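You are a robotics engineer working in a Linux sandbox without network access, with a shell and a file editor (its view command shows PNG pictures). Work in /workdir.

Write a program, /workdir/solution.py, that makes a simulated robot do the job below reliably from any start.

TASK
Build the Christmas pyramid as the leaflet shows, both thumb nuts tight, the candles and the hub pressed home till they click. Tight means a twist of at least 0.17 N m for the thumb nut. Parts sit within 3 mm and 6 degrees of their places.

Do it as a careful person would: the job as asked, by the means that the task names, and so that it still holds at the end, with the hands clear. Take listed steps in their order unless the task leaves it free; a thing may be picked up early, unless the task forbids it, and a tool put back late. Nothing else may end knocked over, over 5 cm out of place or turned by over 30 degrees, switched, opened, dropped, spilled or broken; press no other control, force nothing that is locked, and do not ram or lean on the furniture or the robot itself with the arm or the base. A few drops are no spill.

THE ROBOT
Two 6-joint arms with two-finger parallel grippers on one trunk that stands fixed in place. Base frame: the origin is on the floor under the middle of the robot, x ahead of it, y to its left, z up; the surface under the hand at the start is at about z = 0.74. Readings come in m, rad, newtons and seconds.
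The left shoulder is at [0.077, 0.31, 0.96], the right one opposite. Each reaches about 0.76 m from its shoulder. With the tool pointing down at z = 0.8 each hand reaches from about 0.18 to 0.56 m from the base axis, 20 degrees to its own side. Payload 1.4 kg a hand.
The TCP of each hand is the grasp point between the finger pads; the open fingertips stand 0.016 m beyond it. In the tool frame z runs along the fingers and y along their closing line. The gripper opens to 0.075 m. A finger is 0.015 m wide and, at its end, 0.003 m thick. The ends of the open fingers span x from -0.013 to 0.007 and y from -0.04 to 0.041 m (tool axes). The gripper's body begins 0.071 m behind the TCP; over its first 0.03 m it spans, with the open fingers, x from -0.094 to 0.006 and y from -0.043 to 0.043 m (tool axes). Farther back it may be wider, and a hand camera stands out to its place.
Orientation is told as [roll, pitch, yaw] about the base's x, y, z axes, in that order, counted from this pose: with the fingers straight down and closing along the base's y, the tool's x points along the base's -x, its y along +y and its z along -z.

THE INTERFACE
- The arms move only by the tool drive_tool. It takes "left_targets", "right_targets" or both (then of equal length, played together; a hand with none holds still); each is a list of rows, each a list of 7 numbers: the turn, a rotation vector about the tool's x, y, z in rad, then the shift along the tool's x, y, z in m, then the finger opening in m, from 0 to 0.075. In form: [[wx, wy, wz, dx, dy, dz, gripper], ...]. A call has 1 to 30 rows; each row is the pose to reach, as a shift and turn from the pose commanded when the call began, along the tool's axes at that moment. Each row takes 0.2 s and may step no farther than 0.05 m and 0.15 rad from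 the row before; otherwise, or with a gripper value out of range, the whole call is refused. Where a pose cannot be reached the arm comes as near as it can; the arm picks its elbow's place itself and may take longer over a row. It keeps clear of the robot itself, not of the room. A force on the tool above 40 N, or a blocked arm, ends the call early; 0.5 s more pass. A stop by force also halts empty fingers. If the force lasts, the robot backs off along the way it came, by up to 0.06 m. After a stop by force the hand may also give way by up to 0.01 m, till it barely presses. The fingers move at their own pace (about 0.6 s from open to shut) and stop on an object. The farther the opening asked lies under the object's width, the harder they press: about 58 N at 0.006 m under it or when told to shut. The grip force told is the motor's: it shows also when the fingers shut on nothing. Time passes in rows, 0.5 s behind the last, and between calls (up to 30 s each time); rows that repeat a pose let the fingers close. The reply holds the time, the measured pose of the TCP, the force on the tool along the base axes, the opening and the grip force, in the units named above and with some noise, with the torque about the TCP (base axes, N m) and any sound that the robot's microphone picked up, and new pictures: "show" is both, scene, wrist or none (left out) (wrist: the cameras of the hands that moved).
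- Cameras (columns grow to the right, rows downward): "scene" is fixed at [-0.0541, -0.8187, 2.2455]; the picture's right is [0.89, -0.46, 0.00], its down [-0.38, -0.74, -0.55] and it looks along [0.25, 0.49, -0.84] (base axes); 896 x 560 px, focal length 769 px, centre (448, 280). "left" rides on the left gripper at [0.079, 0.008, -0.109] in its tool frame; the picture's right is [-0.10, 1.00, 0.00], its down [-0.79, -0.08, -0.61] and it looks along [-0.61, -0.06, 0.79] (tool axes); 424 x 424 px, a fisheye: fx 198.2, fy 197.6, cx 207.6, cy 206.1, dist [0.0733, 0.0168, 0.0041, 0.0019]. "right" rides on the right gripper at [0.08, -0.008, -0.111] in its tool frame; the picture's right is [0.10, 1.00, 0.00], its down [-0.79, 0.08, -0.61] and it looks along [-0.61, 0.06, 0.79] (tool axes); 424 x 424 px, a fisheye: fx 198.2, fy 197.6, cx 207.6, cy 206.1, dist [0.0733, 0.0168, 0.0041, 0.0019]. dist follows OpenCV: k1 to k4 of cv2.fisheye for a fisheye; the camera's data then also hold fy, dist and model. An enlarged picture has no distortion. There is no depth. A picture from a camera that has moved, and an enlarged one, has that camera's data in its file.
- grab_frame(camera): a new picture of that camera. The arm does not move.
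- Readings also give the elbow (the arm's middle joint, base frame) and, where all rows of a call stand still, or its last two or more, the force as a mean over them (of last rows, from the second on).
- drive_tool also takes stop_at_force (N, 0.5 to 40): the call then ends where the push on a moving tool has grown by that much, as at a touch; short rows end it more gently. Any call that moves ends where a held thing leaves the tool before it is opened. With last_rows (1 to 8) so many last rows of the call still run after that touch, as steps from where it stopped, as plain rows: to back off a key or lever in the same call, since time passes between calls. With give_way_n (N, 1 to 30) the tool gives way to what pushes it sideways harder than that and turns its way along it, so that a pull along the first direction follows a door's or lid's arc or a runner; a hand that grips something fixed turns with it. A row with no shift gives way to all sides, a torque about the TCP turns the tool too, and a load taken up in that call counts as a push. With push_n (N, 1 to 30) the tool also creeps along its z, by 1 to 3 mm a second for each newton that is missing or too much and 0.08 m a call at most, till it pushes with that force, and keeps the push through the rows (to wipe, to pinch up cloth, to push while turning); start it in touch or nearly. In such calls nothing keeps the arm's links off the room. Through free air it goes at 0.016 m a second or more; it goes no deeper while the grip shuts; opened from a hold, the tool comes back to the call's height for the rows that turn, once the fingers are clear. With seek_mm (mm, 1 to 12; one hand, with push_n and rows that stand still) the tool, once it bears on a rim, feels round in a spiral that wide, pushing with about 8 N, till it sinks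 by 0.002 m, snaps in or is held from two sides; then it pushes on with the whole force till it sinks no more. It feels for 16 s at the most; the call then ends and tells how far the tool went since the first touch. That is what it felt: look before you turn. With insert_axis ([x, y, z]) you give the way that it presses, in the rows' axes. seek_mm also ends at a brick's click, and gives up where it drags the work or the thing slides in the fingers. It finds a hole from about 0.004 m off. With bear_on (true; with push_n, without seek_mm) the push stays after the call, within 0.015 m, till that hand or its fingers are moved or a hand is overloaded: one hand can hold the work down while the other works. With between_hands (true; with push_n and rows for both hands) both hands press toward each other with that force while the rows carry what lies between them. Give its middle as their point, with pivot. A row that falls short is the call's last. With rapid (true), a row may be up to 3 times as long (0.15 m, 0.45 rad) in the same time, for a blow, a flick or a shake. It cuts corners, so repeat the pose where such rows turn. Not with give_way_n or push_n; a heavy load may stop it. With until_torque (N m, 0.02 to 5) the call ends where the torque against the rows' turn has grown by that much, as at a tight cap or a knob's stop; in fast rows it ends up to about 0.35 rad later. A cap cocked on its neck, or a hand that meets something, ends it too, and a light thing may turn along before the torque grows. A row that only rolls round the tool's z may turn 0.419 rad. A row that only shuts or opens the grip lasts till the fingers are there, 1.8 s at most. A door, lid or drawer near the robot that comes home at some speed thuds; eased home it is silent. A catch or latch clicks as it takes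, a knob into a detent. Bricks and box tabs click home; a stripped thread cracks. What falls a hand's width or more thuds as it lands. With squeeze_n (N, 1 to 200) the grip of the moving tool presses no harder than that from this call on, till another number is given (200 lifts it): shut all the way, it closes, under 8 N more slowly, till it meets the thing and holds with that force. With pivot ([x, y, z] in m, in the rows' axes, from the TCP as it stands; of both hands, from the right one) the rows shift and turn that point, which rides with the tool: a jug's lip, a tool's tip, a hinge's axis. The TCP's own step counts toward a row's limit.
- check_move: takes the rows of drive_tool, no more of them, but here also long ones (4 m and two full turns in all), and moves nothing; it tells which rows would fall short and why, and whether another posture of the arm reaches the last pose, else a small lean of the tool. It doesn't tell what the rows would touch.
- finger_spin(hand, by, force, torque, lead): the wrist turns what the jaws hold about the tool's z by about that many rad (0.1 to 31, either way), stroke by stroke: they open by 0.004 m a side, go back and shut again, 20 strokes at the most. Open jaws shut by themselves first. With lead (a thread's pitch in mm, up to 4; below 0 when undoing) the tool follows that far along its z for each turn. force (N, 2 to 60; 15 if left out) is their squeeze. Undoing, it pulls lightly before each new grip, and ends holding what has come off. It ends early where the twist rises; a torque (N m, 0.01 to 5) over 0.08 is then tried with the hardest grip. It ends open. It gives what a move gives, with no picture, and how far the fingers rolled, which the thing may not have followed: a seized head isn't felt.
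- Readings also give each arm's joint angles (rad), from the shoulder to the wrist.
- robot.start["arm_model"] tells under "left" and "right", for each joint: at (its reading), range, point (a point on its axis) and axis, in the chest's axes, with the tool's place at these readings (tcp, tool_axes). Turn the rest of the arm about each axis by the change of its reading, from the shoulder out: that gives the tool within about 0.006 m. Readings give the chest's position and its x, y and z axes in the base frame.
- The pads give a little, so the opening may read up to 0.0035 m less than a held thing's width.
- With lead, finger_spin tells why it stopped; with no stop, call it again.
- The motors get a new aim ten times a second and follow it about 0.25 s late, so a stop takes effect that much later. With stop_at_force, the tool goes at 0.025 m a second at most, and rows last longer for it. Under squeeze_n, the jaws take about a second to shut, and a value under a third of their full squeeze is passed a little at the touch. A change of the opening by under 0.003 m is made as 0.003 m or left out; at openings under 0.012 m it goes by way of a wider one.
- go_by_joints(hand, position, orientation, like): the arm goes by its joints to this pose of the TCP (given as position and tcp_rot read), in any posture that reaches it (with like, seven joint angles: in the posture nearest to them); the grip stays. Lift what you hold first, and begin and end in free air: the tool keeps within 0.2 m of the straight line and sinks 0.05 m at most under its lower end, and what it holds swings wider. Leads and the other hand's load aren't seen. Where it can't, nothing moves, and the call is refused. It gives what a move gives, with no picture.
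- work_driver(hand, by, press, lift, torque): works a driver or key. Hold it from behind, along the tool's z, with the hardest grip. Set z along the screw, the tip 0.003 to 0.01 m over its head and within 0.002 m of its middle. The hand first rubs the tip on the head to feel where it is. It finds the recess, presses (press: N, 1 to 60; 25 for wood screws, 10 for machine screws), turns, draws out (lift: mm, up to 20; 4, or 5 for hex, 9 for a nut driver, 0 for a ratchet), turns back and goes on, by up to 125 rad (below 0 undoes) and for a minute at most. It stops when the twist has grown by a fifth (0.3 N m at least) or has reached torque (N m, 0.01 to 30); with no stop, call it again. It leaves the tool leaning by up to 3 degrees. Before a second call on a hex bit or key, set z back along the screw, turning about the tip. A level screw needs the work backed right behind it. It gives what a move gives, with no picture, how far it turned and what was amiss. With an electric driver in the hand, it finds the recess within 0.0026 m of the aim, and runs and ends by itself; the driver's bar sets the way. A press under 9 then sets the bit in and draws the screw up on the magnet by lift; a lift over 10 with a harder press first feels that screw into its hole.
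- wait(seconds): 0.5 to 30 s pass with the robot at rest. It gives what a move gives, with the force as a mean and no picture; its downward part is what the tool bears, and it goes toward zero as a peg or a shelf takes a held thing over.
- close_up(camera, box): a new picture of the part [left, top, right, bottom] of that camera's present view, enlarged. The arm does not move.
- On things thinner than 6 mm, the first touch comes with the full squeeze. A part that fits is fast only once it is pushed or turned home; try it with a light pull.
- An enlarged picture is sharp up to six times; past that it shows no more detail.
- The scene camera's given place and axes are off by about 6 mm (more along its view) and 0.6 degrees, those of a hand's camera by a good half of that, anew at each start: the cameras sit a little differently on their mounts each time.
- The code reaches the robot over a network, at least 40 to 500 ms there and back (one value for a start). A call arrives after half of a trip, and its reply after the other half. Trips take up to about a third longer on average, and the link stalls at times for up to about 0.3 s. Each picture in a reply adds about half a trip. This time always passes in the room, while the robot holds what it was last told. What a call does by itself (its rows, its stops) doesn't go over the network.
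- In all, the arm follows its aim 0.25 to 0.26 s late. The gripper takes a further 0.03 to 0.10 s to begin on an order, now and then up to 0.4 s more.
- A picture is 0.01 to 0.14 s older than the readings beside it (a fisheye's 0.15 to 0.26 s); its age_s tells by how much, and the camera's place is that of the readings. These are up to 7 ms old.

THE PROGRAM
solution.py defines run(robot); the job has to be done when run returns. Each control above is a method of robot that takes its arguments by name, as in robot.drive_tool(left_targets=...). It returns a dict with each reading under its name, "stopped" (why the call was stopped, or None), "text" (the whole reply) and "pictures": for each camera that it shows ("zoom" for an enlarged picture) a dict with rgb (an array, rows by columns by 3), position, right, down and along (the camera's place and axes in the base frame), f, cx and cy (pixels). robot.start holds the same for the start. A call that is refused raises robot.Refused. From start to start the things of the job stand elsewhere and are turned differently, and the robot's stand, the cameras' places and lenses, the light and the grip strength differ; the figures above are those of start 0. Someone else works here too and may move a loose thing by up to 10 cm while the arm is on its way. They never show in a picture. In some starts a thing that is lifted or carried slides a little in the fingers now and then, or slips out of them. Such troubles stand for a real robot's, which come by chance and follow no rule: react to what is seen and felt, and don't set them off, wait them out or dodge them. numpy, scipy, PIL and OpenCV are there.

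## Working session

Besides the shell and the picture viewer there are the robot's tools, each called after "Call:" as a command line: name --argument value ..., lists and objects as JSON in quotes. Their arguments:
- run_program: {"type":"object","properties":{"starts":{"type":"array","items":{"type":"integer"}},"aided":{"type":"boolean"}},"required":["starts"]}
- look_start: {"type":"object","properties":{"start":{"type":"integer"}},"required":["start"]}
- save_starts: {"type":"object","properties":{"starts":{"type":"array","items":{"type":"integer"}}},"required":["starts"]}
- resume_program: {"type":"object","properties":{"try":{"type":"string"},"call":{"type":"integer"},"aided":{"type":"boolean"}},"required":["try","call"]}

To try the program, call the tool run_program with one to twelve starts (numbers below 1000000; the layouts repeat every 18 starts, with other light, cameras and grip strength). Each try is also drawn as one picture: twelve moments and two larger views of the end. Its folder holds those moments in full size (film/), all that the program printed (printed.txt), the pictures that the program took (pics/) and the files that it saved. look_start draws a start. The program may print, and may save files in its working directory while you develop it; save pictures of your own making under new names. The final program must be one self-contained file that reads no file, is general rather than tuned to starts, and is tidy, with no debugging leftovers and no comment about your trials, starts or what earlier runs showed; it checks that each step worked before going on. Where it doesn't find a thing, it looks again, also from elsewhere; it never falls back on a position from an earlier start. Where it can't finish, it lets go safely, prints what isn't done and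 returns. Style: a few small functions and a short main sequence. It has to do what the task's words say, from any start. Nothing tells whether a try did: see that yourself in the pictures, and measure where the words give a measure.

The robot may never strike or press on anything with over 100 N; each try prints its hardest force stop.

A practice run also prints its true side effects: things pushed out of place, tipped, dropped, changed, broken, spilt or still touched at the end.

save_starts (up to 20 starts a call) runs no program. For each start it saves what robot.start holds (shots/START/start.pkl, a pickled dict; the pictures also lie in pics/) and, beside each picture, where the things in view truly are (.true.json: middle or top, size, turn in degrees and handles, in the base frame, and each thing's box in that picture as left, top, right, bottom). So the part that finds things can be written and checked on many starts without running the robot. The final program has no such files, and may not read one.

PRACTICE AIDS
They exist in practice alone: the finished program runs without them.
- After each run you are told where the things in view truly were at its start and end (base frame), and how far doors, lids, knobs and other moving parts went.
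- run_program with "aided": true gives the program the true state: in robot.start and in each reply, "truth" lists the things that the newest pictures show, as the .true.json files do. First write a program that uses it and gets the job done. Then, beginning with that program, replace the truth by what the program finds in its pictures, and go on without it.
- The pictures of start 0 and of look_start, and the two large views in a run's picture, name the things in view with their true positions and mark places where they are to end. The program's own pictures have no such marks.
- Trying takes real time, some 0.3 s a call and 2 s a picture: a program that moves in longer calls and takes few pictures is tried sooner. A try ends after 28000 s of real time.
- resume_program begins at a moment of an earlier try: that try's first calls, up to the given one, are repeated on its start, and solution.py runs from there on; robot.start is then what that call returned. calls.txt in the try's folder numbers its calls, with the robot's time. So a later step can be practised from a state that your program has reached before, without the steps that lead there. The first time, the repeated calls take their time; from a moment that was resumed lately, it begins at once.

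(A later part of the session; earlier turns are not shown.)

```bash
cd /workdir
cat > dev/kin.py <<'E'
import numpy as np
from scipy.spatial.transform import Rotation as Rot
np.set_printoptions(precision=4,suppress=True,linewidth=160)
R0=np.diag([-1.,1,-1])
SIDE={'left':1,'right':-1}
def T(R=np.eye(3),p=(0,0,0)):
    M=np.eye(4);M[:3,:3]=R;M[:3,3]=p;return M
def rv(w): return Rot.from_rotvec(w).as_matrix()
def lg(R): return Rot.from_matrix(R[:3,:3]).as_rotvec()
def rpy(p,a): return T(Rot.from_euler('xyz',a,degrees=True).as_matrix()@R0,p)
def read_pose(r,h): return T(Rot.from_euler('xyz',r[h+'_tcp_rot']).as_matrix()@R0,r[h+'_position'])
def read_q(r,h): return np.array(r[h+'_joint angles'])[[0,1,3,4,5,6]]
REF=np.array([0,0,np.pi/2,np.pi/2,np.pi/2,0])
def chain(h,q):
    s=SIDE[h]
    P=np.array([[.06,0,0],[.08,0,0],[.08,0,.264],[.325,0,.324],[.325,0,.25],[.325,0,.2147]])+[0,.3*s,.96]
    A=np.array([[0,0,-s],[0,1,0],[0,1,0],[0,1,0],[s,0,0],[0,0,s]],float)
    M=np.eye(4);ps=[];as_=[]
    for j in range(6):
        ps.append(M[:3,:3]@P[j]+M[:3,3]);as_.append(M[:3,:3]@A[j])
        Q=rv(A[j]*(q[j]-REF[j]));M=M@T(Q,P[j]-Q@P[j])
    return M@T(R0,[.281,.3*s,1.0437]),np.array(ps),np.array(as_)
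def fk(h,q): return chain(h,q)[0]
def jac(h,q):
    M,P,A=chain(h,q); return np.vstack([np.cross(A,M[:3,3]-P).T,A.T])
def ik(h,M):
    s=SIDE[h]
    W=M[:3,3]+M[:3,:3]@[-.044,0,-.1663]-[.06,.3*s,.96]
    a=np.arctan2(W[1],W[0])
    Q=rv([0,0,-a])@M[:3,:3]@R0
    b,c,d=Rot.from_matrix(Q).as_euler('YXZ')
    x=np.hypot(W[0],W[1])-.02+.074*np.sin(b); z=W[2]+.074*np.cos(b)
    l1,l2,e=.264,np.hypot(.245,.06),np.arctan2(.06,.245)
    k=(x*x+z*z-l1*l1-l2*l2)/(2*l1*l2)
    if abs(k)>1: return None
    g=np.arccos(k); q2=np.arctan2(x,z)-np.arctan2(l2*np.sin(g),l1+l2*np.cos(g)); q3=g+e
    return np.array([-s*a,q2,q3,b+np.pi-q2-q3,np.pi/2+s*c,s*d])
class Arm:
    def __init__(s,robot,h):
        s.robot=robot;s.h=h;s.r=robot.start;s.cmd=read_pose(s.r,h);s.g=.075
    def rows(s,Ms,g=None,**k):
        if g is not None: s.g=g
        I=np.linalg.inv(s.cmd)
        rows=[[float(v) for v in [*lg(I@M),*(I@M)[:3,3],s.g]] for M in Ms]
        s.r=s.robot.drive_tool(**{s.h+'_targets':rows},**k); s.cmd=Ms[-1]; return s.r
    def go(s,M,g=None,n=1,**k):
        w=lg(s.cmd[:3,:3].T@M[:3,:3]);d=M[:3,3]-s.cmd[:3,3]
        n=max(n,int(max(np.linalg.norm(w)/.12,np.linalg.norm(d)/.03))+1)
        return s.rows([T(s.cmd[:3,:3]@rv(w*i/n),s.cmd[:3,3]+d*i/n) for i in range(1,n+1)],g,**k)
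    @property
    def q(s): return read_q(s.r,s.h)
    @property
    def pose(s): return read_pose(s.r,s.h)
E
python3 - <<'E'
import sys;sys.path.insert(0,'dev')
from kin import *
import pickle
for s in (0,1,5):
  d=pickle.load(open(f'shots/{s}/start.pkl','rb'))
  for h in SIDE:
    q=read_q(d,h);M=read_pose(d,h);print(q,ik(h,M)-q,(fk(h,q)-M)[:3,3])
E
cat > solution.py <<'E'
import sys;sys.path.insert(0,'/workdir/dev')
from kin import *
import pickle
def run(robot):
    a=Arm(robot,'right');h='right';log=[]
    M=rpy([.36,-.12,.93],[0,-10,20]);a.go(M);q0=ik(h,M)
    def step(q,tag):
        a.rows([fk(h,q)]); log.append((tag,q,a.r[h+'_joint angles'],a.pose,a.r[h+'_force'],a.r[h+'_wrist_torque']))
    for j in range(6):
        u=[.004,.004,.004,.008,.008,.008][j]
        for k in list(range(1,8))+list(range(6,-8,-1))+list(range(-6,1)):
            q=q0.copy();q[j]+=k*u;step(q,j)
    pickle.dump(log,open('log.pkl','wb'))
E
```

```text
[-0.508  0.091  1.822  1.227  1.588 -0.503] [ 0.0001 -0.0002 -0.0004  0.0006  0.0002  0.0001] [ 0.      0.     -0.0002]
[0.291 0.246 1.532 1.351 1.562 0.29 ] [ 0.0006 -0.0001  0.0009  0.      0.0008 -0.0004] [0.0002 0.     0.0002]
[-0.569  0.096  1.653  1.388  1.58  -0.564] [-0.0012  0.      0.     -0.0008 -0.0008 -0.0012] [-0.     -0.0003  0.0001]
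[-0.588  0.089  1.583  1.464  1.583 -0.583] [ 0.0014 -0.0017  0.0007 -0.0011 -0.0005  0.0013] [-0.0003 -0.0004 -0.0002]
[0.569 0.314 1.529 1.29  1.56  0.564] [-0.0011  0.0008 -0.0013 -0.0001  0.     -0.0011] [-0.0005 -0.0001 -0.    ]
[-0.656  0.096  1.805  1.248  1.583 -0.649] [-0.0008 -0.001  -0.0002 -0.0002 -0.0002 -0.0008] [ 0.      0.0002 -0.0003]
```

Call:
run_program --starts '[4,5]' --aided true

```text
start 4: the program ran to its end; ended at 152 s after 169 calls; force stops 0; side effects: none; picture: runs/007_start4/film.png
truly, at the start (base frame, m): pyramid base middle [0.51, 0.023, 0.802], turned 84.0 degrees; turntable middle [0.495, 0.391, 0.807], turned -122.0 degrees; column middle [0.502, 0.198, 0.789], turned -86.0 degrees; column middle [0.568, 0.202, 0.789], turned -86.0 degrees; cross bar middle [0.335, 0.38, 0.745], turned 5.0 degrees; vane middle [0.332, -0.137, 0.762], turned -22.0 degrees; vane middle [0.35, -0.264, 0.762], turned -88.0 degrees; vane middle [0.415, -0.16, 0.762], turned -88.0 degrees; vane middle [0.418, -0.262, 0.762], turned -88.0 degrees; vane middle [0.483, -0.158, 0.762], turned -88.0 degrees; vane middle [0.486, -0.26, 0.762], turned -88.0 degrees; thumb nut middle [0.577, -0.169, 0.768], turned -175.0 degrees; battery candle middle [0.424, 0.293, 0.776], turned -86.0 degrees; thumb nut middle [0.534, -0.18, 0.768], turned 26.0 degrees; battery candle middle [0.429, 0.213, 0.776], turned -86.0 degrees; vane hub middle [0.582, -0.263, 0.781], turned -23.0 degrees
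truly, at the end (base frame, m): pyramid base middle [0.51, 0.023, 0.802], turned 84.0 degrees; turntable middle [0.495, 0.391, 0.807], turned -122.0 degrees; cross bar middle [0.335, 0.38, 0.745], turned 5.0 degrees; vane middle [0.332, -0.137, 0.762], turned -22.0 degrees; vane middle [0.35, -0.264, 0.762], turned -88.0 degrees; vane middle [0.415, -0.16, 0.762], turned -88.0 degrees; vane middle [0.418, -0.262, 0.762], turned -88.0 degrees; vane middle [0.483, -0.158, 0.762], turned -88.0 degrees; vane middle [0.486, -0.26, 0.762], turned -88.0 degrees; thumb nut middle [0.577, -0.169, 0.768], turned -175.0 degrees; battery candle middle [0.424, 0.293, 0.776], turned -86.0 degrees; thumb nut middle [0.534, -0.18, 0.768], turned 26.0 degrees; battery candle middle [0.429, 0.213, 0.776], turned -86.0 degrees; vane hub middle [0.582, -0.263, 0.781], turned -23.0 degrees; parts board middle [0.454, -0.209, 0.748], turned -88.0 degrees; parts board middle [0.456, 0.255, 0.748], turned -86.0 degrees

start 5: the program ran to its end; ended at 188 s after 169 calls; force stops 0; side effects: none; picture: runs/007_start5/film.png
truly, at the start (base frame, m): pyramid base middle [0.458, 0.014, 0.802], turned 159.0 degrees; turntable middle [0.531, 0.308, 0.813], turned -83.0 degrees; column middle [0.506, 0.199, 0.789], turned -83.0 degrees; column middle [0.571, 0.207, 0.789], turned -83.0 degrees; cross bar middle [0.333, 0.246, 0.761], turned 65.0 degrees; vane middle [0.356, -0.187, 0.762], turned -97.0 degrees; vane middle [0.344, -0.289, 0.762], turned -97.0 degrees; vane middle [0.423, -0.195, 0.762], turned -97.0 degrees; vane middle [0.411, -0.297, 0.762], turned -97.0 degrees; vane middle [0.491, -0.203, 0.762], turned -97.0 degrees; vane middle [0.479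, -0.304, 0.762], turned -97.0 degrees; thumb nut middle [0.588, -0.216, 0.768], turned 27.0 degrees; battery candle middle [0.423, 0.29, 0.776], turned -83.0 degrees; thumb nut middle [0.533, -0.251, 0.768], turned -77.0 degrees; battery candle middle [0.432, 0.211, 0.776], turned -83.0 degrees; vane hub middle [0.604, -0.326, 0.775], turned 32.0 degrees
truly, at the end (base frame, m): pyramid base middle [0.458, 0.014, 0.802], turned 159.0 degrees; turntable middle [0.531, 0.308, 0.813], turned -83.0 degrees; column middle [0.506, 0.199, 0.789], turned -83.0 degrees; column middle [0.571, 0.207, 0.789], turned -83.0 degrees; cross bar middle [0.333, 0.246, 0.761], turned 65.0 degrees; vane middle [0.356, -0.187, 0.762], turned -97.0 degrees; vane middle [0.344, -0.289, 0.762], turned -97.0 degrees; vane middle [0.423, -0.195, 0.762], turned -97.0 degrees; vane middle [0.411, -0.297, 0.762], turned -97.0 degrees; vane middle [0.491, -0.203, 0.762], turned -97.0 degrees; vane middle [0.479, -0.304, 0.762], turned -97.0 degrees; thumb nut middle [0.588, -0.216, 0.768], turned 27.0 degrees; battery candle middle [0.423, 0.29, 0.776], turned -83.0 degrees; thumb nut middle [0.533, -0.251, 0.768], turned -77.0 degrees; battery candle middle [0.432, 0.211, 0.776], turned -83.0 degrees; vane hub middle [0.604, -0.326, 0.775], turned 32.0 degrees
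```

```bash
cd /workdir; python3 - <<'E'
import sys;sys.path.insert(0,'dev')
from kin import *
import pickle,glob
for f in sorted(glob.glob('runs/007*/log.pkl')):
  L=pickle.load(open(f,'rb'));print(f)
  for j in range(6):
    l=[x for x in L if x[0]==j]; qc=np.array([x[1] for x in l]); q=np.array([ik('right',x[3]) for x in l]);q0=qc[-1]
    tau=np.array([jac('right',x[1]).T@np.r_[x[4],x[5]] for x in l])
    print(j,'q  ',' '.join('%5.1f'%v for v in (q[:,j]-q0[j])*1e3))
    print(j,'tau',' '.join('%5.2f'%v for v in tau[:,j]), 'slope',np.polyfit(qc[:,j]-q[:,j],tau[:,j],1))
E
```

```text
runs/007_start4/log.pkl
0 q     1.5   4.2   7.9  15.0  15.8  21.0  23.3  22.7  20.5  17.1  16.9  12.6   8.2   3.9  -0.1  -2.0  -7.0  -9.3 -14.6 -18.2 -22.5 -21.7 -18.5 -18.9 -16.5 -12.6  -7.3  -4.0
0 tau -0.30 -0.10 -0.08 -0.06 -0.32  0.03 -0.10 -0.21  0.14  0.32  0.20  0.28  0.20  0.22  0.54 -0.05 -0.02  0.01  0.46  0.42  0.48  0.13  0.00 -0.34  0.18 -0.19 -0.29 -0.16 slope [-42.5904   0.0228]
1 q    -3.1  -2.5  -1.6   1.5   6.7   9.9  19.1  19.5  20.3  19.9  17.4  19.0  19.2  16.8  10.7  11.4   4.3   4.5  -2.1  -8.8 -11.1 -11.1 -11.1  -9.2  -9.3  -9.3  -9.3  -9.1
1 tau  0.85  0.02 -0.09 -0.02 -0.20 -0.26  0.67  0.35  0.14  0.33 -0.43  0.02  0.63  0.37 -0.07  0.66 -0.12  0.38  0.14 -0.58  0.18 -0.17  0.04  0.31  0.19 -0.06 -0.53 -0.37 slope [-5.6914  0.0634]
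2 q     3.5  10.0   8.7  13.7  18.0  21.6  26.5  25.9  25.0  26.0  19.9  19.9   9.1   8.2  -4.8  -4.9  -5.6 -10.3 -16.1 -16.8 -18.1 -20.1 -18.1 -17.0 -17.9 -13.3  -7.2  -4.5
2 tau  0.28 -1.18 -0.23  0.18 -0.18  0.95  0.44  1.30 -0.62  1.17 -0.34 -0.06 -0.91  1.15 -0.56  0.68  1.32  1.81 -0.74  1.66  0.27  0.89 -0.07  1.25 -0.79 -0.85 -0.61 -0.23 slope [-61.1402   0.08  ]
3 q     2.4   8.3   8.7  15.9  26.0  29.6  40.5  38.9  36.9  38.4  32.7  32.0  13.8  13.4  14.7  -4.1  -6.5 -17.1 -21.4 -26.7 -38.7 -39.9 -38.1 -33.8 -34.1 -22.1 -12.6 -12.4
3 tau  0.54  0.28 -0.37 -0.45 -0.09 -1.32 -0.57 -0.04 -0.54  1.23  0.83  1.06 -0.32  0.57  0.93  0.42 -0.09 -0.16  0.79  0.63 -0.24  0.95 -0.32  0.05 -0.46  0.83  1.45 -1.07 slope [-28.932    0.1147]
4 q     1.3  12.4  12.3  22.5  31.6  41.9  51.2  48.9  46.0  45.0  35.0  24.6  13.7  13.3   5.5  -5.7 -15.2 -27.6 -27.2 -36.7 -46.4 -46.6 -41.7 -41.3 -30.5 -20.5 -11.2 -11.2
4 tau -0.04 -0.11 -0.20 -0.05 -0.05 -0.10 -0.04  0.09  0.18  0.08  0.12 -0.07  0.08 -0.04  0.12  0.24  0.11  0.03  0.17  0.07  0.03  0.01 -0.13 -0.15 -0.11  0.15 -0.00 -0.03 slope [-8.7091 -0.0005]
5 q     2.7   3.4  16.9  26.9  35.5  44.4  48.1  47.8  39.7  35.6  33.5  24.6  11.6   5.6   1.7  -7.4 -20.1 -26.4 -35.2 -40.9 -49.7 -49.1 -45.5 -33.8 -32.6 -22.4 -11.6  -0.5
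5 tau -0.05 -0.02 -0.08 -0.07 -0.09 -0.08 -0.03 -0.04 -0.04  0.06  0.07  0.04  0.05  0.04  0.01  0.01  0.05  0.07  0.02  0.06  0.03  0.01 -0.06 -0.09 -0.07 -0.12 -0.04 -0.04 slope [-7.0208 -0.0153]
runs/007_start5/log.pkl
0 q    -2.3   4.3   9.4  11.3  13.6  20.0  23.3  21.8  18.9  18.9  18.2  14.5   8.7   3.5  -2.1  -5.0  -8.7 -13.6 -16.5 -20.2 -21.6 -21.1 -19.6 -17.2 -16.9 -14.2  -9.8  -5.3
0 tau -0.28 -0.29  0.18 -0.28 -0.52  0.05  0.03 -0.07  0.12  0.16  0.30  0.13  0.15 -0.19  0.69  0.10 -0.07  0.15 -0.22 -0.07 -0.03  0.28 -0.11 -0.13  0.22 -0.83 -0.03 -0.28 slope [-32.1433  -0.0217]
1 q    -8.8  -4.8  -2.6   5.9  11.7  12.1  19.8  22.0  20.8  21.0  20.1  19.7  19.9  16.3  15.9  10.6   5.7  -2.7  -3.2  -2.9 -10.8 -10.8 -11.0 -11.0 -12.1 -11.0 -11.2 -11.2
1 tau -0.40  0.12  0.35 -0.09 -0.08 -0.20  0.50  0.39  0.36  0.61 -0.39  0.43  0.13  0.05  0.13 -0.16  0.11 -0.08  0.18  0.18  0.34  0.26 -0.32  0.09 -0.43 -0.23  0.05 -0.02 slope [-3.4324  0.0538]
2 q    -1.4   2.0  -0.7   5.3   7.9  13.7  24.3  23.4  23.2  23.2  21.1  15.4  11.7   8.6  -3.2  -6.1 -11.3 -14.7 -14.1 -14.8 -19.3 -20.0 -20.2 -19.1 -18.9  -9.6  -9.2  -0.9
2 tau  0.63 -0.87  0.37 -1.00  0.31 -0.36 -0.44  0.76  1.88  0.85  1.36  1.23  1.60  1.52  2.94  2.87  0.96  1.82  1.63  1.10  0.92  0.03  0.49  1.73 -0.52 -0.71 -0.87  0.17 slope [-90.678    0.7413]
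3 q     1.8   7.9  16.0  23.1  31.9  44.9  46.9  48.1  48.0  46.0  39.8  30.6  22.3  23.5   5.3  -2.3 -10.8 -15.6 -22.0 -25.2 -37.7 -37.5 -38.0 -36.2 -22.8 -22.5  -9.4   2.9
3 tau -1.35 -0.83 -0.07 -0.31  0.40  0.34 -0.47  1.60  0.73  0.82  0.96  0.13  0.08  1.34 -0.88 -0.06  0.03 -0.52  0.13  0.88  0.46 -0.41  0.05 -0.29  0.84 -1.37 -0.02  1.78 slope [-27.2194  -0.0127]
4 q     0.5   2.4  17.3  19.8  28.8  31.0  42.6  43.2  41.2  37.7  26.8  26.8  16.6   7.4  -1.6  -1.7 -11.6 -20.9 -29.8 -40.5 -49.6 -49.6 -42.3 -42.6 -37.0 -25.9 -26.2 -16.1
4 tau  0.05  0.04 -0.06  0.13 -0.10 -0.11 -0.21  0.05  0.04 -0.07  0.05  0.14  0.09  0.02  0.01 -0.05  0.14  0.06  0.05  0.09  0.00  0.15  0.00 -0.03 -0.16 -0.08 -0.01 -0.21 slope [-5.2145  0.0107]
5 q     1.3  10.6  11.4  16.9  28.6  41.5  49.3  49.4  44.4  42.1  36.2  23.6  16.1  15.4   6.7  -2.1 -12.9 -23.6 -29.7 -30.6 -40.6 -40.3 -38.8 -36.9 -36.3 -26.5 -19.2  -9.2
5 tau  0.01 -0.07 -0.08 -0.04 -0.08 -0.10 -0.02  0.02  0.05  0.05 -0.00  0.11 -0.04  0.06  0.01  0.05  0.03  0.13  0.05  0.00  0.01  0.04  0.03  0.02 -0.07 -0.07 -0.04  0.02 slope [-3.5536 -0.003 ]
```

```bash
cd /workdir; python3 - <<'E'
import sys;sys.path.insert(0,'dev')
from kin import *
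import pickle,glob
f='runs/007_start4/log.pkl'
L=pickle.load(open(f,'rb'))
q0=L[-1][1]
for x in L[28:56]+L[84:100]:
    q=np.array(x[2])[[0,1,3,4,5,6]]
    print(x[0],'%4.0f'%((x[1]-q0)[x[0]]*1e3),np.round((q-q0)*1e3,1),np.round((ik('right',x[3])-q)*1e3,1),x[4],x[5])
E
```

```text
1    4 [-3.9 -3.3  4.4  2.9 -7.5  0.9] [-1.   0.2  0.9 -1.6  1.8 -0.6] [-4.7, -4.1, -2.1] [0.05, -0.01, -0.01]
1    8 [-5.9 -3.3  4.4  0.9 -7.5  0.9] [ 1.1  0.7  0.2  0.5  1.9 -0.5] [-1.8, -1.2, 0.3] [0.03, 0.07, 0.02]
1   12 [-3.9 -3.3  4.4 -1.1 -5.5  0.9] [-0.2  1.6 -0.6  1.4 -0.2 -1.8] [0.0, -0.3, 0.5] [0.03, 0.1, 0.03]
1   16 [-1.9  2.7  6.4 -1.1 -2.5  0.9] [-1.7 -1.2 -1.5  1.7 -0.9 -1.2] [-1.8, -1.6, 0.5] [0.02, 0.08, 0.0]
1   20 [-3.9  7.7  6.4 -1.1 -3.5 -1.1] [ 0.1 -1.   0.4 -0.5 -0.6  1.7] [-0.4, -0.3, 0.9] [-0.03, 0.07, -0.01]
1   24 [-1.9  9.7  6.4 -1.1 -2.5  0.9] [-1.1  0.2 -1.   1.  -0.4 -1.3] [0.1, -1.3, 0.9] [0.05, 0.05, 0.04]
1   28 [-3.9 19.7  6.4 -1.1 -3.5 -1.1] [-0.7 -0.6  0.2 -0.5 -1.1  0.3] [-4.2, -1.7, -1.6] [0.02, -0.03, 0.01]
1   24 [-1.9 19.7  4.4 -1.1 -3.5  0.9] [-1.6 -0.3 -0.7  1.  -0.9 -1.7] [-3.8, -2.4, -0.6] [0.01, -0.02, 0.02]
1   20 [-1.9 17.7  4.4 -1.1 -2.5  0.9] [-1.   2.6 -2.7  2.5  0.1 -1. ] [0.2, -1.1, -0.3] [0.0, 0.03, 0.03]
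1   16 [-1.9 17.7  4.4 -1.1 -2.5  0.9] [-0.9  2.2 -2.6  2.8  0.2 -0.9] [-1.0, -1.6, -0.7] [-0.02, 0.03, -0.01]
1   12 [-1.9 17.7  2.4 -1.1 -3.5 -1.1] [-1.3 -0.4 -0.   0.5 -0.1  0.6] [2.5, 0.5, 1.2] [-0.03, 0.04, 0.0]
1    8 [-1.9 17.7  2.4  0.9 -2.5  0.9] [-0.7  1.2 -2.5  1.8  0.6 -0.7] [1.5, 0.7, -0.3] [0.05, 0.0, 0.01]
1    4 [-1.9 17.7  0.4  0.9 -2.5  0.9] [-0.4  1.5 -0.5  1.5  0.6 -0.5] [-0.4, -0.6, -2.0] [0.02, -0.05, 0.04]
1    0 [-0.9 17.7  0.4  0.9 -0.5  0.9] [ 0.8 -1.   1.5 -0.8  0.2 -0.3] [1.9, 0.9, -1.3] [0.02, 0.02, 0.01]
1   -4 [-0.9 10.7  0.4 -1.1 -2.5  0.9] [-0.5 -0.   1.1  0.2  0.3 -1.9] [3.1, 0.9, 0.1] [-0.01, 0.06, 0.02]
1   -8 [-0.9 10.7  0.4  0.9 -2.5  0.9] [-0.9  0.6 -0.2 -0.2  0.3 -0.3] [-0.4, -1.2, -2.0] [0.02, -0.02, -0.02]
1  -12 [-1.9  3.7  0.4 -1.1 -2.5  0.9] [ 0.5  0.6  0.7  0.1  1.7 -1.1] [2.5, 2.3, 0.2] [-0.04, 0.01, 0.02]
1  -16 [-1.9  3.7  0.4  0.9 -2.5  0.9] [ 0.1  0.7  0.5 -1.8  1.6 -1.5] [1.5, 0.9, -1.3] [-0.03, -0.02, 0.01]
1  -20 [-0.9 -3.3  0.4  0.9 -2.5  0.9] [-1.   1.2 -0.9 -0.2  0.9 -0.8] [3.0, 2.0, -0.6] [-0.01, 0.02, 0.01]
1  -24 [ -0.9 -10.3   0.4  -1.1  -2.5   0.9] [-0.2  1.4 -0.3  1.   1.3 -0.3] [4.2, 1.7, 1.5] [0.01, 0.02, -0.01]
1  -28 [ -1.9 -11.3   0.4   0.9  -2.5   0.9] [ 0.1  0.1  1.1 -2.1  1.5 -1. ] [1.5, 1.4, -0.7] [0.04, 0.01, 0.01]
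1  -24 [ -1.9 -10.3   0.4  -1.1  -2.5   0.9] [-0.5 -0.8  1.8 -0.9  1.4 -1.6] [3.3, 1.6, 0.4] [-0.02, 0.04, -0.04]
1  -20 [ -0.9 -10.3   0.4  -1.1  -2.5   0.9] [-0.5 -0.9  2.2 -1.3  1.6 -0.6] [2.3, 1.0, -0.2] [0.01, 0.04, 0.0]
1  -16 [ -0.9 -10.3   0.4  -1.1  -0.5   0.9] [ 0.2  1.1  0.1  1.1 -0.  -1.8] [-0.5, -1.0, -1.0] [0.1, 0.01, 0.05]
1  -12 [ -0.9 -10.3   0.4  -1.1  -2.5   0.9] [-0.6  0.9  0.3  0.7  0.2 -0.6] [0.0, -0.1, -0.6] [0.01, 0.0, 0.0]
1   -8 [ -0.9 -10.3   0.4  -1.1  -0.5   0.9] [-0.6  1.   0.7  0.3 -1.8 -0.6] [-0.7, -1.2, 0.2] [0.04, -0.01, 0.0]
1   -4 [ -0.9 -10.3   0.4  -1.1  -0.5   0.9] [-1.2  0.9  0.7  0.2 -1.9 -1.2] [1.3, 0.0, 1.8] [-0.05, 0.08, 0.04]
1    0 [ -0.9 -10.3   2.4  -1.1  -0.5   0.9] [ 0.6  1.1 -0.4 -0.5  0.1 -1.5] [-0.4, -0.6, 1.1] [0.04, -0.01, 0.03]
3    8 [ 1.1 -4.3 -4.6  2.9 -0.5  0.9] [-0.8 -0.4  1.2 -0.5 -0.4 -0.7] [-2.3, -0.8, -0.2] [0.01, -0.04, 0.01]
3   16 [-0.9 -4.3 -2.6  9.9 -0.5  0.9] [ 0.1 -0.8  0.9 -1.6  0.5  0.4] [-1.5, -0.1, 0.2] [0.02, -0.05, -0.02]
3   24 [-0.9 -4.3 -2.6  9.9 -0.5  0.9] [-0.3 -0.8  0.4 -1.2  0.4 -0. ] [1.1, 0.7, 0.8] [0.02, -0.05, 0.02]
3   32 [-1.9 -4.3 -2.6 16.9 -0.5  0.9] [-0.3 -1.7  1.3 -0.9  1.  -0.7] [1.4, 1.0, 1.0] [0.03, -0.03, -0.05]
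3   40 [-1.9 -4.3 -0.6 24.9 -0.5 -1.1] [ 0.4  0.6 -1.9  1.1  0.7  0.3] [-0.1, 0.5, 0.1] [0.02, -0.05, -0.02]
3   48 [-1.9 -4.3  0.4 28.9 -0.5  0.9] [-1.3 -1.3  0.2  0.7 -1.1 -1.3] [4.6, 3.0, 2.8] [-0.01, -0.03, 0.0]
3   56 [-3.9 -4.3  0.4 40.9 -0.5 -1.1] [ 0.6 -1.1  1.6 -0.4  0.7  1. ] [1.5, 1.3, 0.6] [0.02, -0.11, 0.0]
3   48 [-1.9 -4.3  0.4 38.9 -0.5  0.9] [ 0.6 -1.6  1.8 -0.   1.  -1.1] [0.4, -0.7, -0.1] [0.0, -0.05, 0.0]
3   40 [-1.9 -4.3  2.4 37.9 -0.5  0.9] [ 0.7 -1.7  1.9 -1.   1.  -1. ] [2.1, 1.1, 0.9] [-0.03, 0.01, -0.01]
3   32 [-0.9 -4.3  2.4 37.9 -0.5  0.9] [-0.1  1.  -0.5  0.5  0.7 -0.8] [-4.6, -2.5, -2.5] [-0.01, -0.03, 0.04]
3   24 [-0.9 -4.3  2.4 31.9 -0.5  0.9] [ 0.   1.6 -0.6  0.8 -0.3 -0.8] [-2.8, -1.5, -0.2] [0.0, 0.06, 0.0]
3   16 [-0.9 -4.3  0.4 31.9 -0.5  0.9] [-0.3  1.4  0.4  0.1 -0.  -1.1] [-3.6, -2.1, -1.8] [-0.02, 0.05, 0.01]
3    8 [-0.9 -4.3  2.4 12.9  1.5  0.9] [ 0.9 -1.1  0.   1.  -0.4 -0.5] [1.8, 0.1, 0.6] [0.0, 0.08, -0.01]
3    0 [-0.9 -4.3  0.4 12.9 -0.5  0.9] [ 0.6 -0.7  1.9  0.5  0.6 -0.8] [-1.6, -1.4, 0.5] [-0.04, 0.05, 0.06]
3   -8 [-0.9 -3.3  0.4 12.9  1.5  0.9] [ 0.9 -0.3 -0.8  1.8 -1.4 -0.5] [-3.0, -2.3, -1.2] [0.0, 0.01, 0.01]
3  -16 [ 1.1 -4.3 -0.6 -2.1  1.5  0.9] [-0.  -0.6  2.2 -1.9  0.1  0. ] [-1.5, -0.5, -0.8] [0.01, 0.05, 0.02]
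```

```bash
cd /workdir; python3 - <<'E'
import sys;sys.path.insert(0,'dev')
from kin import *
import pickle,glob
f='runs/007_start4/log.pkl'
L=pickle.load(open(f,'rb'))
q0=L[-1][1];M0=fk('right',q0)
for x in L[46:56]+L[140:156]:
    q=np.array(x[2])[[0,1,3,4,5,6]]
    print(x[0],'%4.0f'%((x[1]-q0)[x[0]]*1e3),np.round((x[3]-fk('right',x[1]))[:3,3]*1e3,1),np.round((x[3]-M0)[:3,3]*1e3,1),np.round(lg(x[3][:3,:3]@M0[:3,:3].T)*1e3,1),np.round((fk('right',q)-x[3])[:3,3]*1e3,1))
for j in (0,1,3,4,5,6): print(sorted(set(x[2][j] for x in L))[:22])
E
```

```text
1  -20 [-0.3 -0.6 -5.8] [ 0.2 -0.3  0.8] [ 2.4 -0.7 -1.7] [-0.5  0.3  0.2]
1  -24 [-0.2 -0.3 -5. ] [0.3 0.  2.9] [ 5.7 -7.  -1.5] [0.  0.4 0.4]
1  -28 [-0.2 -0.7 -5.9] [ 0.4 -0.3  3.3] [ 6.3 -8.8 -1.5] [-0.3  0.1  0.3]
1  -24 [-0.  -0.8 -4.8] [ 0.5 -0.5  3.1] [ 6.3 -8.8 -1.5] [-0.   0.6  0.2]
1  -20 [-0.2 -0.5 -3.6] [ 0.3 -0.2  3. ] [ 6.3 -8.8 -1.5] [0.  0.6 0.3]
1  -16 [-0.2 -0.3 -2.4] [ 0.2 -0.1  2.9] [ 4.7 -7.3  0.3] [0.3 0.2 0.4]
1  -12 [-0.1 -0.2 -1.1] [0.2 0.  2.9] [ 6.6 -6.6 -1.4] [0.1 0.4 0.4]
1   -8 [ 0.  -0.1  0.2] [0.2 0.  2.8] [ 6.6 -6.6 -1.4] [0.3 0.1 0.5]
1   -4 [ 0.2 -0.3  1.5] [ 0.3 -0.2  2.8] [ 6.6 -6.6 -1.4] [0.2 0.3 0.5]
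1    0 [0.1 0.  2.5] [0.1 0.  2.5] [ 4.7 -7.3  0.3] [-0.1 -0.2  0.3]
5    8 [-0.2  1.7  1.2] [-0.3  2.   1.2] [10.4  0.1 -0.3] [-0.3  0.1  0.1]
5   16 [0.2 1.1 1.2] [0.  1.8 1.2] [10.2 -2.1 -1.5] [ 0.1 -0.4  0. ]
5   24 [0.1 1.4 1.3] [-0.2  2.4  1.3] [ 11.1  -1.9 -14.3] [-0.2  0.1 -0.1]
5   32 [-0.2  1.4  1.3] [-0.7  2.7  1.3] [ 13.   -1.3 -23.9] [ 0.1  0.2 -0. ]
5   40 [-0.2  1.4  1.2] [-0.8  3.1  1.2] [ 14.2   1.2 -32.6] [0.1 0.2 0.1]
5   48 [-0.1  1.2  1.2] [-0.8  3.2  1.2] [ 16.    1.8 -42.3] [ 0.3 -0.1  0.1]
5   56 [-0.   1.7  1.4] [-0.8  4.   1.4] [ 16.    1.8 -44.3] [-0.1 -0.2 -0.1]
5   48 [-0.   1.3  1.4] [-0.7  3.3  1.4] [ 17.    2.1 -46.1] [ 0.2 -0.1 -0.1]
5   40 [-0.1  1.6  1.3] [-0.7  3.3  1.3] [ 16.    1.8 -37.3] [-0.1  0.2 -0. ]
5   32 [0.2 1.3 1.2] [-0.3  2.6  1.2] [ 16.    1.8 -35.3] [-0.   0.1  0.1]
5   24 [0.1 1.4 1.3] [-0.2  2.4  1.3] [ 13.2   0.9 -32.8] [-0.3  0.  -0. ]
5   16 [0.1 1.4 1.2] [-0.1  2.1  1.2] [ 12.3   0.6 -24. ] [-0.1  0.1  0.1]
5    8 [0.3 1.1 1.2] [0.2 1.4 1.2] [ 11.4   0.4 -12.1] [ 0. -0.  0.]
5    0 [0.2 1.3 1.2] [0.2 1.3 1.2] [ 9.5 -0.3 -5.5] [-0.1  0.2  0. ]
5   -8 [0.1 1.5 1.3] [0.2 1.2 1.3] [10.2 -2.1 -1.5] [-0.3 -0.  -0.1]
5  -16 [-0.3  2.   1.2] [-0.1  1.3  1.2] [ 5.8 -1.5  9.8] [-0.2  0.1  0. ]
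[0.51, 0.511, 0.513, 0.515, 0.517, 0.518, 0.52, 0.524, 0.525, 0.527, 0.529, 0.531, 0.532, 0.534, 0.536, 0.538, 0.541, 0.546, 0.548, 0.55, 0.553, 0.557]
[0.304, 0.305, 0.307, 0.309, 0.311, 0.312, 0.318, 0.319, 0.323, 0.325, 0.326, 0.333, 0.335]
[1.621, 1.623, 1.625, 1.63, 1.634, 1.635, 1.637, 1.639, 1.641, 1.642, 1.644, 1.646, 1.648, 1.649, 1.651, 1.653, 1.655, 1.656, 1.66, 1.662, 1.665, 1.669]
[0.974, 0.977, 0.979, 0.984, 0.99, 0.991, 0.997, 1.002, 1.007, 1.011, 1.012, 1.014, 1.016, 1.023, 1.026, 1.03, 1.038, 1.042, 1.045, 1.051, 1.052, 1.054]
[1.557, 1.56, 1.562, 1.566, 1.571, 1.576, 1.581, 1.587, 1.59, 1.592, 1.593, 1.595, 1.597, 1.599, 1.6, 1.602, 1.604, 1.607, 1.614, 1.616, 1.625, 1.627]
[0.129, 0.131, 0.134, 0.14, 0.147, 0.148, 0.155, 0.159, 0.161, 0.168, 0.173, 0.178, 0.18, 0.182, 0.183, 0.185, 0.187, 0.192, 0.197, 0.206, 0.208, 0.213]
```

```bash
cd /workdir; cat > solution.py <<'E'
import sys,os;sys.path.insert(0,'/workdir/dev')
from kin import *
import pickle
def run(robot):
    a=Arm(robot,'right');h='right';log=[]
    v=int(os.getcwd().split('start')[-1])
    M=rpy([.36,-.12,.93],[0,-10,20]);a.go(M);q0=ik(h,M)
    def rec(tag,Mc): log.append((tag,Mc,a.pose,a.q,a.r[h+'_force'],a.r['t']))
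    U=np.array([1,1,-1,1,1,1.])*[.02,.025,.025,.04,.04,.04]
    if v==4:
        for k in [0]*10+list(range(12)):
            q=q0+k*.0015
            a.rows([fk(h,q-U*f) for f in (1,1,.6,.3,0)]);rec('A',fk(h,q))
        for k in [0]*10+list(range(12)):
            q=q0+k*.0015
            a.rows([fk(h,q-U*f) for f in (1,1,0)]);rec('A2',fk(h,q))
    if v==5:
        for n in (2,8):
          for k in [0]*8+list(range(10)):
            N=M.copy();N[:3,3]+=np.array([.0005,.0005,0])*k
            a.rows([T(N[:3,:3],N[:3,3]+[0,0,z]) for z in [.02,*np.linspace(.02,0,n+1)]]);rec('B%d'%n,N)
    if v==7:
        for k in [0]*8+list(range(10)):
            q=q0+k*.0015
            a.rows([fk(h,q+U*f) for f in (.7,.7,-.6,-.6,.5,.5,-.4,-.4,.3,.3,-.2,-.2,0)]);rec('C',fk(h,q))
        for k in range(12):
            a.rows([fk(h,q)]);rec('still',fk(h,q))
        for k in range(4):
            a.r=robot.wait(seconds=2);rec('wait',fk(h,q))
    pickle.dump(log,open('log.pkl','wb'))
E
```

```text
(no output)
```

Call:
run_program --starts '[4,5,7]' --aided true

```text
start 4: the program ran to its end; ended at 69 s after 45 calls; force stops 0; side effects: none; picture: runs/008_start4/film.png
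truly, at the start (base frame, m): pyramid base middle [0.51, 0.023, 0.802], turned 84.0 degrees; turntable middle [0.495, 0.391, 0.807], turned -122.0 degrees; column middle [0.502, 0.198, 0.789], turned -86.0 degrees; column middle [0.568, 0.202, 0.789], turned -86.0 degrees; cross bar middle [0.335, 0.38, 0.745], turned 5.0 degrees; vane middle [0.332, -0.137, 0.762], turned -22.0 degrees; vane middle [0.35, -0.264, 0.762], turned -88.0 degrees; vane middle [0.415, -0.16, 0.762], turned -88.0 degrees; vane middle [0.418, -0.262, 0.762], turned -88.0 degrees; vane middle [0.483, -0.158, 0.762], turned -88.0 degrees; vane middle [0.486, -0.26, 0.762], turned -88.0 degrees; thumb nut middle [0.577, -0.169, 0.768], turned -175.0 degrees; battery candle middle [0.424, 0.293, 0.776], turned -86.0 degrees; thumb nut middle [0.534, -0.18, 0.768], turned 26.0 degrees; battery candle middle [0.429, 0.213, 0.776], turned -86.0 degrees; vane hub middle [0.582, -0.263, 0.781], turned -23.0 degrees
truly, at the end (base frame, m): pyramid base middle [0.51, 0.023, 0.802], turned 84.0 degrees; turntable middle [0.495, 0.391, 0.807], turned -122.0 degrees; cross bar middle [0.335, 0.38, 0.745], turned 5.0 degrees; vane middle [0.332, -0.137, 0.762], turned -22.0 degrees; vane middle [0.35, -0.264, 0.762], turned -88.0 degrees; vane middle [0.415, -0.16, 0.762], turned -88.0 degrees; vane middle [0.418, -0.262, 0.762], turned -88.0 degrees; vane middle [0.483, -0.158, 0.762], turned -88.0 degrees; vane middle [0.486, -0.26, 0.762], turned -88.0 degrees; thumb nut middle [0.577, -0.169, 0.768], turned -175.0 degrees; battery candle middle [0.424, 0.293, 0.776], turned -86.0 degrees; thumb nut middle [0.534, -0.18, 0.768], turned 26.0 degrees; battery candle middle [0.429, 0.213, 0.776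], turned -86.0 degrees; vane hub middle [0.582, -0.263, 0.781], turned -23.0 degrees; parts board middle [0.454, -0.209, 0.748], turned -88.0 degrees; parts board middle [0.456, 0.255, 0.748], turned -86.0 degrees

start 5: the program ran to its end; ended at 86 s after 37 calls; force stops 0; side effects: none; picture: runs/008_start5/film.png
truly, at the start (base frame, m): pyramid base middle [0.458, 0.014, 0.802], turned 159.0 degrees; turntable middle [0.531, 0.308, 0.813], turned -83.0 degrees; column middle [0.506, 0.199, 0.789], turned -83.0 degrees; column middle [0.571, 0.207, 0.789], turned -83.0 degrees; cross bar middle [0.333, 0.246, 0.761], turned 65.0 degrees; vane middle [0.356, -0.187, 0.762], turned -97.0 degrees; vane middle [0.344, -0.289, 0.762], turned -97.0 degrees; vane middle [0.423, -0.195, 0.762], turned -97.0 degrees; vane middle [0.411, -0.297, 0.762], turned -97.0 degrees; vane middle [0.491, -0.203, 0.762], turned -97.0 degrees; vane middle [0.479, -0.304, 0.762], turned -97.0 degrees; thumb nut middle [0.588, -0.216, 0.768], turned 27.0 degrees; battery candle middle [0.423, 0.29, 0.776], turned -83.0 degrees; thumb nut middle [0.533, -0.251, 0.768], turned -77.0 degrees; battery candle middle [0.432, 0.211, 0.776], turned -83.0 degrees; vane hub middle [0.604, -0.326, 0.775], turned 32.0 degrees
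truly, at the end (base frame, m): pyramid base middle [0.458, 0.014, 0.802], turned 159.0 degrees; turntable middle [0.531, 0.308, 0.813], turned -83.0 degrees; column middle [0.506, 0.199, 0.789], turned -83.0 degrees; column middle [0.571, 0.207, 0.789], turned -83.0 degrees; cross bar middle [0.333, 0.246, 0.761], turned 65.0 degrees; vane middle [0.356, -0.187, 0.762], turned -97.0 degrees; vane middle [0.344, -0.289, 0.762], turned -97.0 degrees; vane middle [0.423, -0.195, 0.762], turned -97.0 degrees; vane middle [0.411, -0.297, 0.762], turned -97.0 degrees; vane middle [0.491, -0.203, 0.762], turned -97.0 degrees; vane middle [0.479, -0.304, 0.762], turned -97.0 degrees; thumb nut middle [0.588, -0.216, 0.768], turned 27.0 degrees; battery candle middle [0.423, 0.29, 0.776], turned -83.0 degrees; thumb nut middle [0.533, -0.251, 0.768], turned -77.0 degrees; battery candle middle [0.432, 0.211, 0.776], turned -83.0 degrees; vane hub middle [0.604, -0.326, 0.775], turned 32.0 degrees

start 7: the program ran to its end; ended at 82 s after 35 calls; force stops 0; side effects: none; picture: runs/008_start7/film.png
truly, at the start (base frame, m): pyramid base middle [0.49, 0.033, 0.802], turned 96.0 degrees; turntable middle [0.59, 0.304, 0.813], turned -88.0 degrees; column middle [0.555, 0.198, 0.789], turned -88.0 degrees; column middle [0.621, 0.2, 0.789], turned -88.0 degrees; cross bar middle [0.408, 0.253, 0.761], turned -88.0 degrees; vane middle [0.379, -0.15, 0.762], turned -83.0 degrees; vane middle [0.368, -0.28, 0.754], turned -17.0 degrees; vane middle [0.467, -0.17, 0.762], turned -90.0 degrees; vane middle [0.467, -0.272, 0.762], turned -90.0 degrees; vane middle [0.535, -0.17, 0.762], turned -90.0 degrees; vane middle [0.535, -0.272, 0.762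], turned -90.0 degrees; thumb nut middle [0.602, -0.051, 0.752], turned 180.0 degrees; battery candle middle [0.48, 0.295, 0.776], turned -88.0 degrees; thumb nut middle [0.565, -0.381, 0.753], turned 118.0 degrees; battery candle middle [0.483, 0.215, 0.776], turned -88.0 degrees; vane hub middle [0.641, -0.197, 0.781], turned -28.0 degrees
truly, at the end (base frame, m): pyramid base middle [0.49, 0.033, 0.802], turned 96.0 degrees; turntable middle [0.59, 0.304, 0.813], turned -88.0 degrees; column middle [0.555, 0.198, 0.789], turned -88.0 degrees; column middle [0.621, 0.2, 0.789], turned -88.0 degrees; cross bar middle [0.408, 0.253, 0.761], turned -88.0 degrees; vane middle [0.379, -0.15, 0.762], turned -83.0 degrees; vane middle [0.368, -0.28, 0.754], turned -17.0 degrees; vane middle [0.467, -0.17, 0.762], turned -90.0 degrees; vane middle [0.467, -0.272, 0.762], turned -90.0 degrees; vane middle [0.535, -0.17, 0.762], turned -90.0 degrees; vane middle [0.535, -0.272, 0.762], turned -90.0 degrees; thumb nut middle [0.602, -0.051, 0.752], turned 180.0 degrees; battery candle middle [0.48, 0.295, 0.776], turned -88.0 degrees; thumb nut middle [0.565, -0.381, 0.753], turned 118.0 degrees; battery candle middle [0.483, 0.215, 0.776], turned -88.0 degrees; vane hub middle [0.641, -0.197, 0.781], turned -28.0 degrees
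```

```bash
cd /workdir; python3 - <<'E'
import sys;sys.path.insert(0,'dev')
from kin import *
import pickle,glob
for f in sorted(glob.glob('runs/008*/log.pkl')):
  L=pickle.load(open(f,'rb'))
  for tag in dict.fromkeys(x[0] for x in L):
    l=[x for x in L if x[0]==tag]
    e=np.array([(x[2]-x[1])[:3,3]*1e3 for x in l]); eq=np.array([(x[3]-ik('right',x[1]))*1e3 for x in l])
    print(tag,'joint err mean',eq.mean(0).round(1),'sd',eq.std(0).round(1))
    for i in range(3): print('   ',' '.join('%4.1f'%v for v in e[:,i]))
E
```

```text
A joint err mean [ -4.6 -10.3  12.2 -11.7  -8.6  -5.7] sd [2.  1.6 3.3 3.8 2.1 2.4]
     0.7  0.9  0.1  0.0 -0.3  0.0 -0.1 -0.4  0.4 -0.6 -0.1 -0.6  0.1 -0.5  1.5 -0.3 -0.2  0.3 -1.0  0.2  0.1  0.4
    -0.3 -1.4 -0.4 -0.8  0.4  0.0 -0.6 -1.6 -1.2 -1.0 -1.0 -1.2 -1.1 -0.7  0.3  0.9  0.5 -0.5  0.3 -0.3  0.0 -0.3
    -0.3  1.0 -0.3 -0.7  0.3 -0.8 -0.4 -1.1  1.5 -1.1 -1.3  0.5  1.4  1.0  1.5  0.7  1.1  0.9  0.8  0.7  0.6  1.3
A2 joint err mean [ -4.5 -11.2  13.9 -11.   -6.3  -5.6] sd [1.5 1.6 3.7 3.7 2.3 2.5]
    -0.8 -0.5 -0.3  0.1 -0.2 -0.7 -0.3  0.0 -0.4 -1.3 -0.3 -0.9 -0.5  0.5 -0.1 -0.2 -0.4  0.1  0.3 -0.4 -0.2 -0.6
    -0.8 -1.0 -1.5 -1.4 -1.7 -1.1 -0.9 -1.2 -1.7 -1.4 -0.6 -1.2 -1.1 -0.5 -1.5 -0.8 -1.4 -1.4 -1.5 -0.5 -0.7 -0.3
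     0.2 -0.1  0.1  0.0 -0.2 -1.5  0.1 -1.0  0.5 -1.7 -0.9 -0.8  1.2  2.3  1.4  1.5  0.5  1.6  1.1 -0.4  0.0  0.7
B2 joint err mean [ -2.5 -12.4  -7.8  10.  -11.2  -3.8] sd [1.1 2.  3.9 2.9 0.8 1. ]
    -1.1 -0.8 -0.5 -0.6 -0.9 -0.6  0.3  0.0 -0.8 -1.1 -0.9 -1.1  0.1  0.2 -0.1 -0.4  0.6  0.2
     0.5  0.7  0.8  0.5  0.9  1.5  1.8  1.3  0.2  0.4  0.8 -0.3  0.3  0.2  0.3  1.1  0.8  0.9
     4.7  5.5  7.1  5.7  6.3  7.0  6.6  6.2  4.4  5.6  5.3  6.5  6.9  7.5  6.6  5.5  5.0  6.6
B8 joint err mean [ -1.7  -3.6  -7.   11.3 -10.6  -0.3] sd [1.3 8.4 4.2 1.5 0.3 1.3]
    -0.9 -1.9 -1.6 -1.4 -1.3 -0.5 -1.9 -2.4 -0.6 -0.9 -0.6 -0.9 -0.4 -0.8 -1.0 -1.4 -2.1 -2.4
     1.2  0.5  0.7  0.6  0.3  1.2  0.6  0.7  0.9  0.9  0.4  0.5  1.5  0.5 -0.0  0.5 -0.6 -0.2
    -0.7 -0.7  0.0  0.7  1.2  2.6  1.0  0.0  2.9  3.3  4.1  3.7  6.8  6.4  6.4  6.5  5.3  5.4
C joint err mean [-0.1  4.   0.2 -0.5  0.5 -0.8] sd [1.5 2.1 2.3 2.2 2.3 2. ]
     1.4 -0.3 -0.2  1.4  1.0  0.8  0.5 -1.2  0.3 -1.4  0.4 -0.5 -0.5 -0.5 -0.2  1.0 -0.4 -1.2
     0.3 -1.0  0.1  0.0  0.2 -0.2 -0.6 -0.5 -0.6 -0.9 -1.0 -0.3  0.1 -0.7  0.1  1.0 -0.1  0.1
    -1.7 -1.8 -1.5 -0.9 -0.9 -1.3 -2.3 -1.0 -1.6 -3.1 -1.9 -0.6 -1.3 -1.2 -1.3 -1.5 -1.4 -1.3
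still joint err mean [ 1.6  1.2  2.6 -0.6  2.  -0.6] sd [0.  0.  0.7 0.  0.  0. ]
    -1.0 -1.0 -0.9 -0.9 -0.9 -0.9 -0.9 -0.8 -0.8 -0.8 -0.8 -0.8
    -0.3 -0.2 -0.2 -0.2 -0.2 -0.2 -0.2 -0.2 -0.1 -0.1 -0.1 -0.1
    -1.2 -1.2 -1.2 -1.2 -1.1 -1.1 -1.1 -1.1 -1.1 -1.0 -1.0 -1.0
wait joint err mean [ 1.6  1.2  0.9 -0.6  2.  -0.6] sd [0. 0. 0. 0. 0. 0.]
    -0.7 -0.7 -0.7 -0.7
    -0.1 -0.1 -0.0 -0.0
    -1.0 -0.9 -0.9 -0.8
```

```bash
cd /workdir
cat > solution.py <<'E'
import sys,os;sys.path.insert(0,'/workdir/dev')
from kin import *
import pickle
def run(robot):
    A={h:Arm(robot,h) for h in SIDE};log=[]
    v=int(os.getcwd().split('start')[-1])
    def keep(tag,r): log.append((tag,r))
    for h,s in SIDE.items(): A[h].go(rpy([.2,.5*s,1.0],[0,0,50*s]))
    keep('park',robot.grab_frame(camera='scene'))
    c=robot.start['pictures']['scene']
    def zoom(P,size):
        d=np.array(P)-c['position']; z=d@c['along']
        u=c['cx']+c['f']*(d@c['right'])/z; w=c['cy']+c['f']*(d@c['down'])/z
        hh=max(46.7,size/2*c['f']/z); hw=hh*1.6
        return robot.close_up(camera='scene',box=[int(u-hw),int(w-hh),int(u+hw),int(w+hh)])
    if v==3:
        a=A['right']
        for ang,g in [([-35,0,0],.075),([0,35,90],.075),([0,35,90],.0),([0,-35,-90],.03),([-80,0,-30],.075)]:
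            M=rpy([.36,-.22,1.0 if ang[0]==-80 else .96],ang);print(ik('right',M))
            a.go(M,g,n=4);keep('grip',a.r)
            keep('z',zoom((a.pose@[0,0,-.1,1])[:3],.3));keep('z',zoom((a.pose@[-.02,0,-.03,1])[:3],.13))
            keep('w',robot.close_up(camera='right',box=[120,130,300,310]))
    else:
        rng=np.random.default_rng(v)
        for h,s in SIDE.items():
            a=A[h];a.go(rpy([.33,.3*s,1.0],[0,0,0]));n=0
            while n<30:
                p=[rng.uniform(.27,.48),s*rng.uniform(-.03,.35),rng.uniform(.93 if s>0 else .86,1.0)]
                if abs(p[1])<.2: p[2]=max(p[2],.93)
                M=rpy(p,[rng.uniform(-20,20),rng.uniform(-35,10),rng.uniform(-80,80)-20*s]);q=ik(h,M)
                if q is None or q[2]<.7 or abs(q[3])>1.45 or abs(q[5])>1.9: continue
                a.go(M);n+=1;keep(h,a.r);log[-1][1]['cmd']=M;log[-1][1]['pictures']=robot.grab_frame(camera=h)['pictures']
            a.go(rpy([.3,.3*s,1.0],[0,0,0]));a.go(rpy([.2,.5*s,1.0],[0,0,50*s]))
        for t in robot.start['truth']:
            if t['name'] in('pyramid base','turntable','vane hub','cross bar'): keep('z',zoom(t['centre'],.36))
    pickle.dump((robot.start,log),open('log.pkl','wb'))
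E
```

```text
(no output)
```

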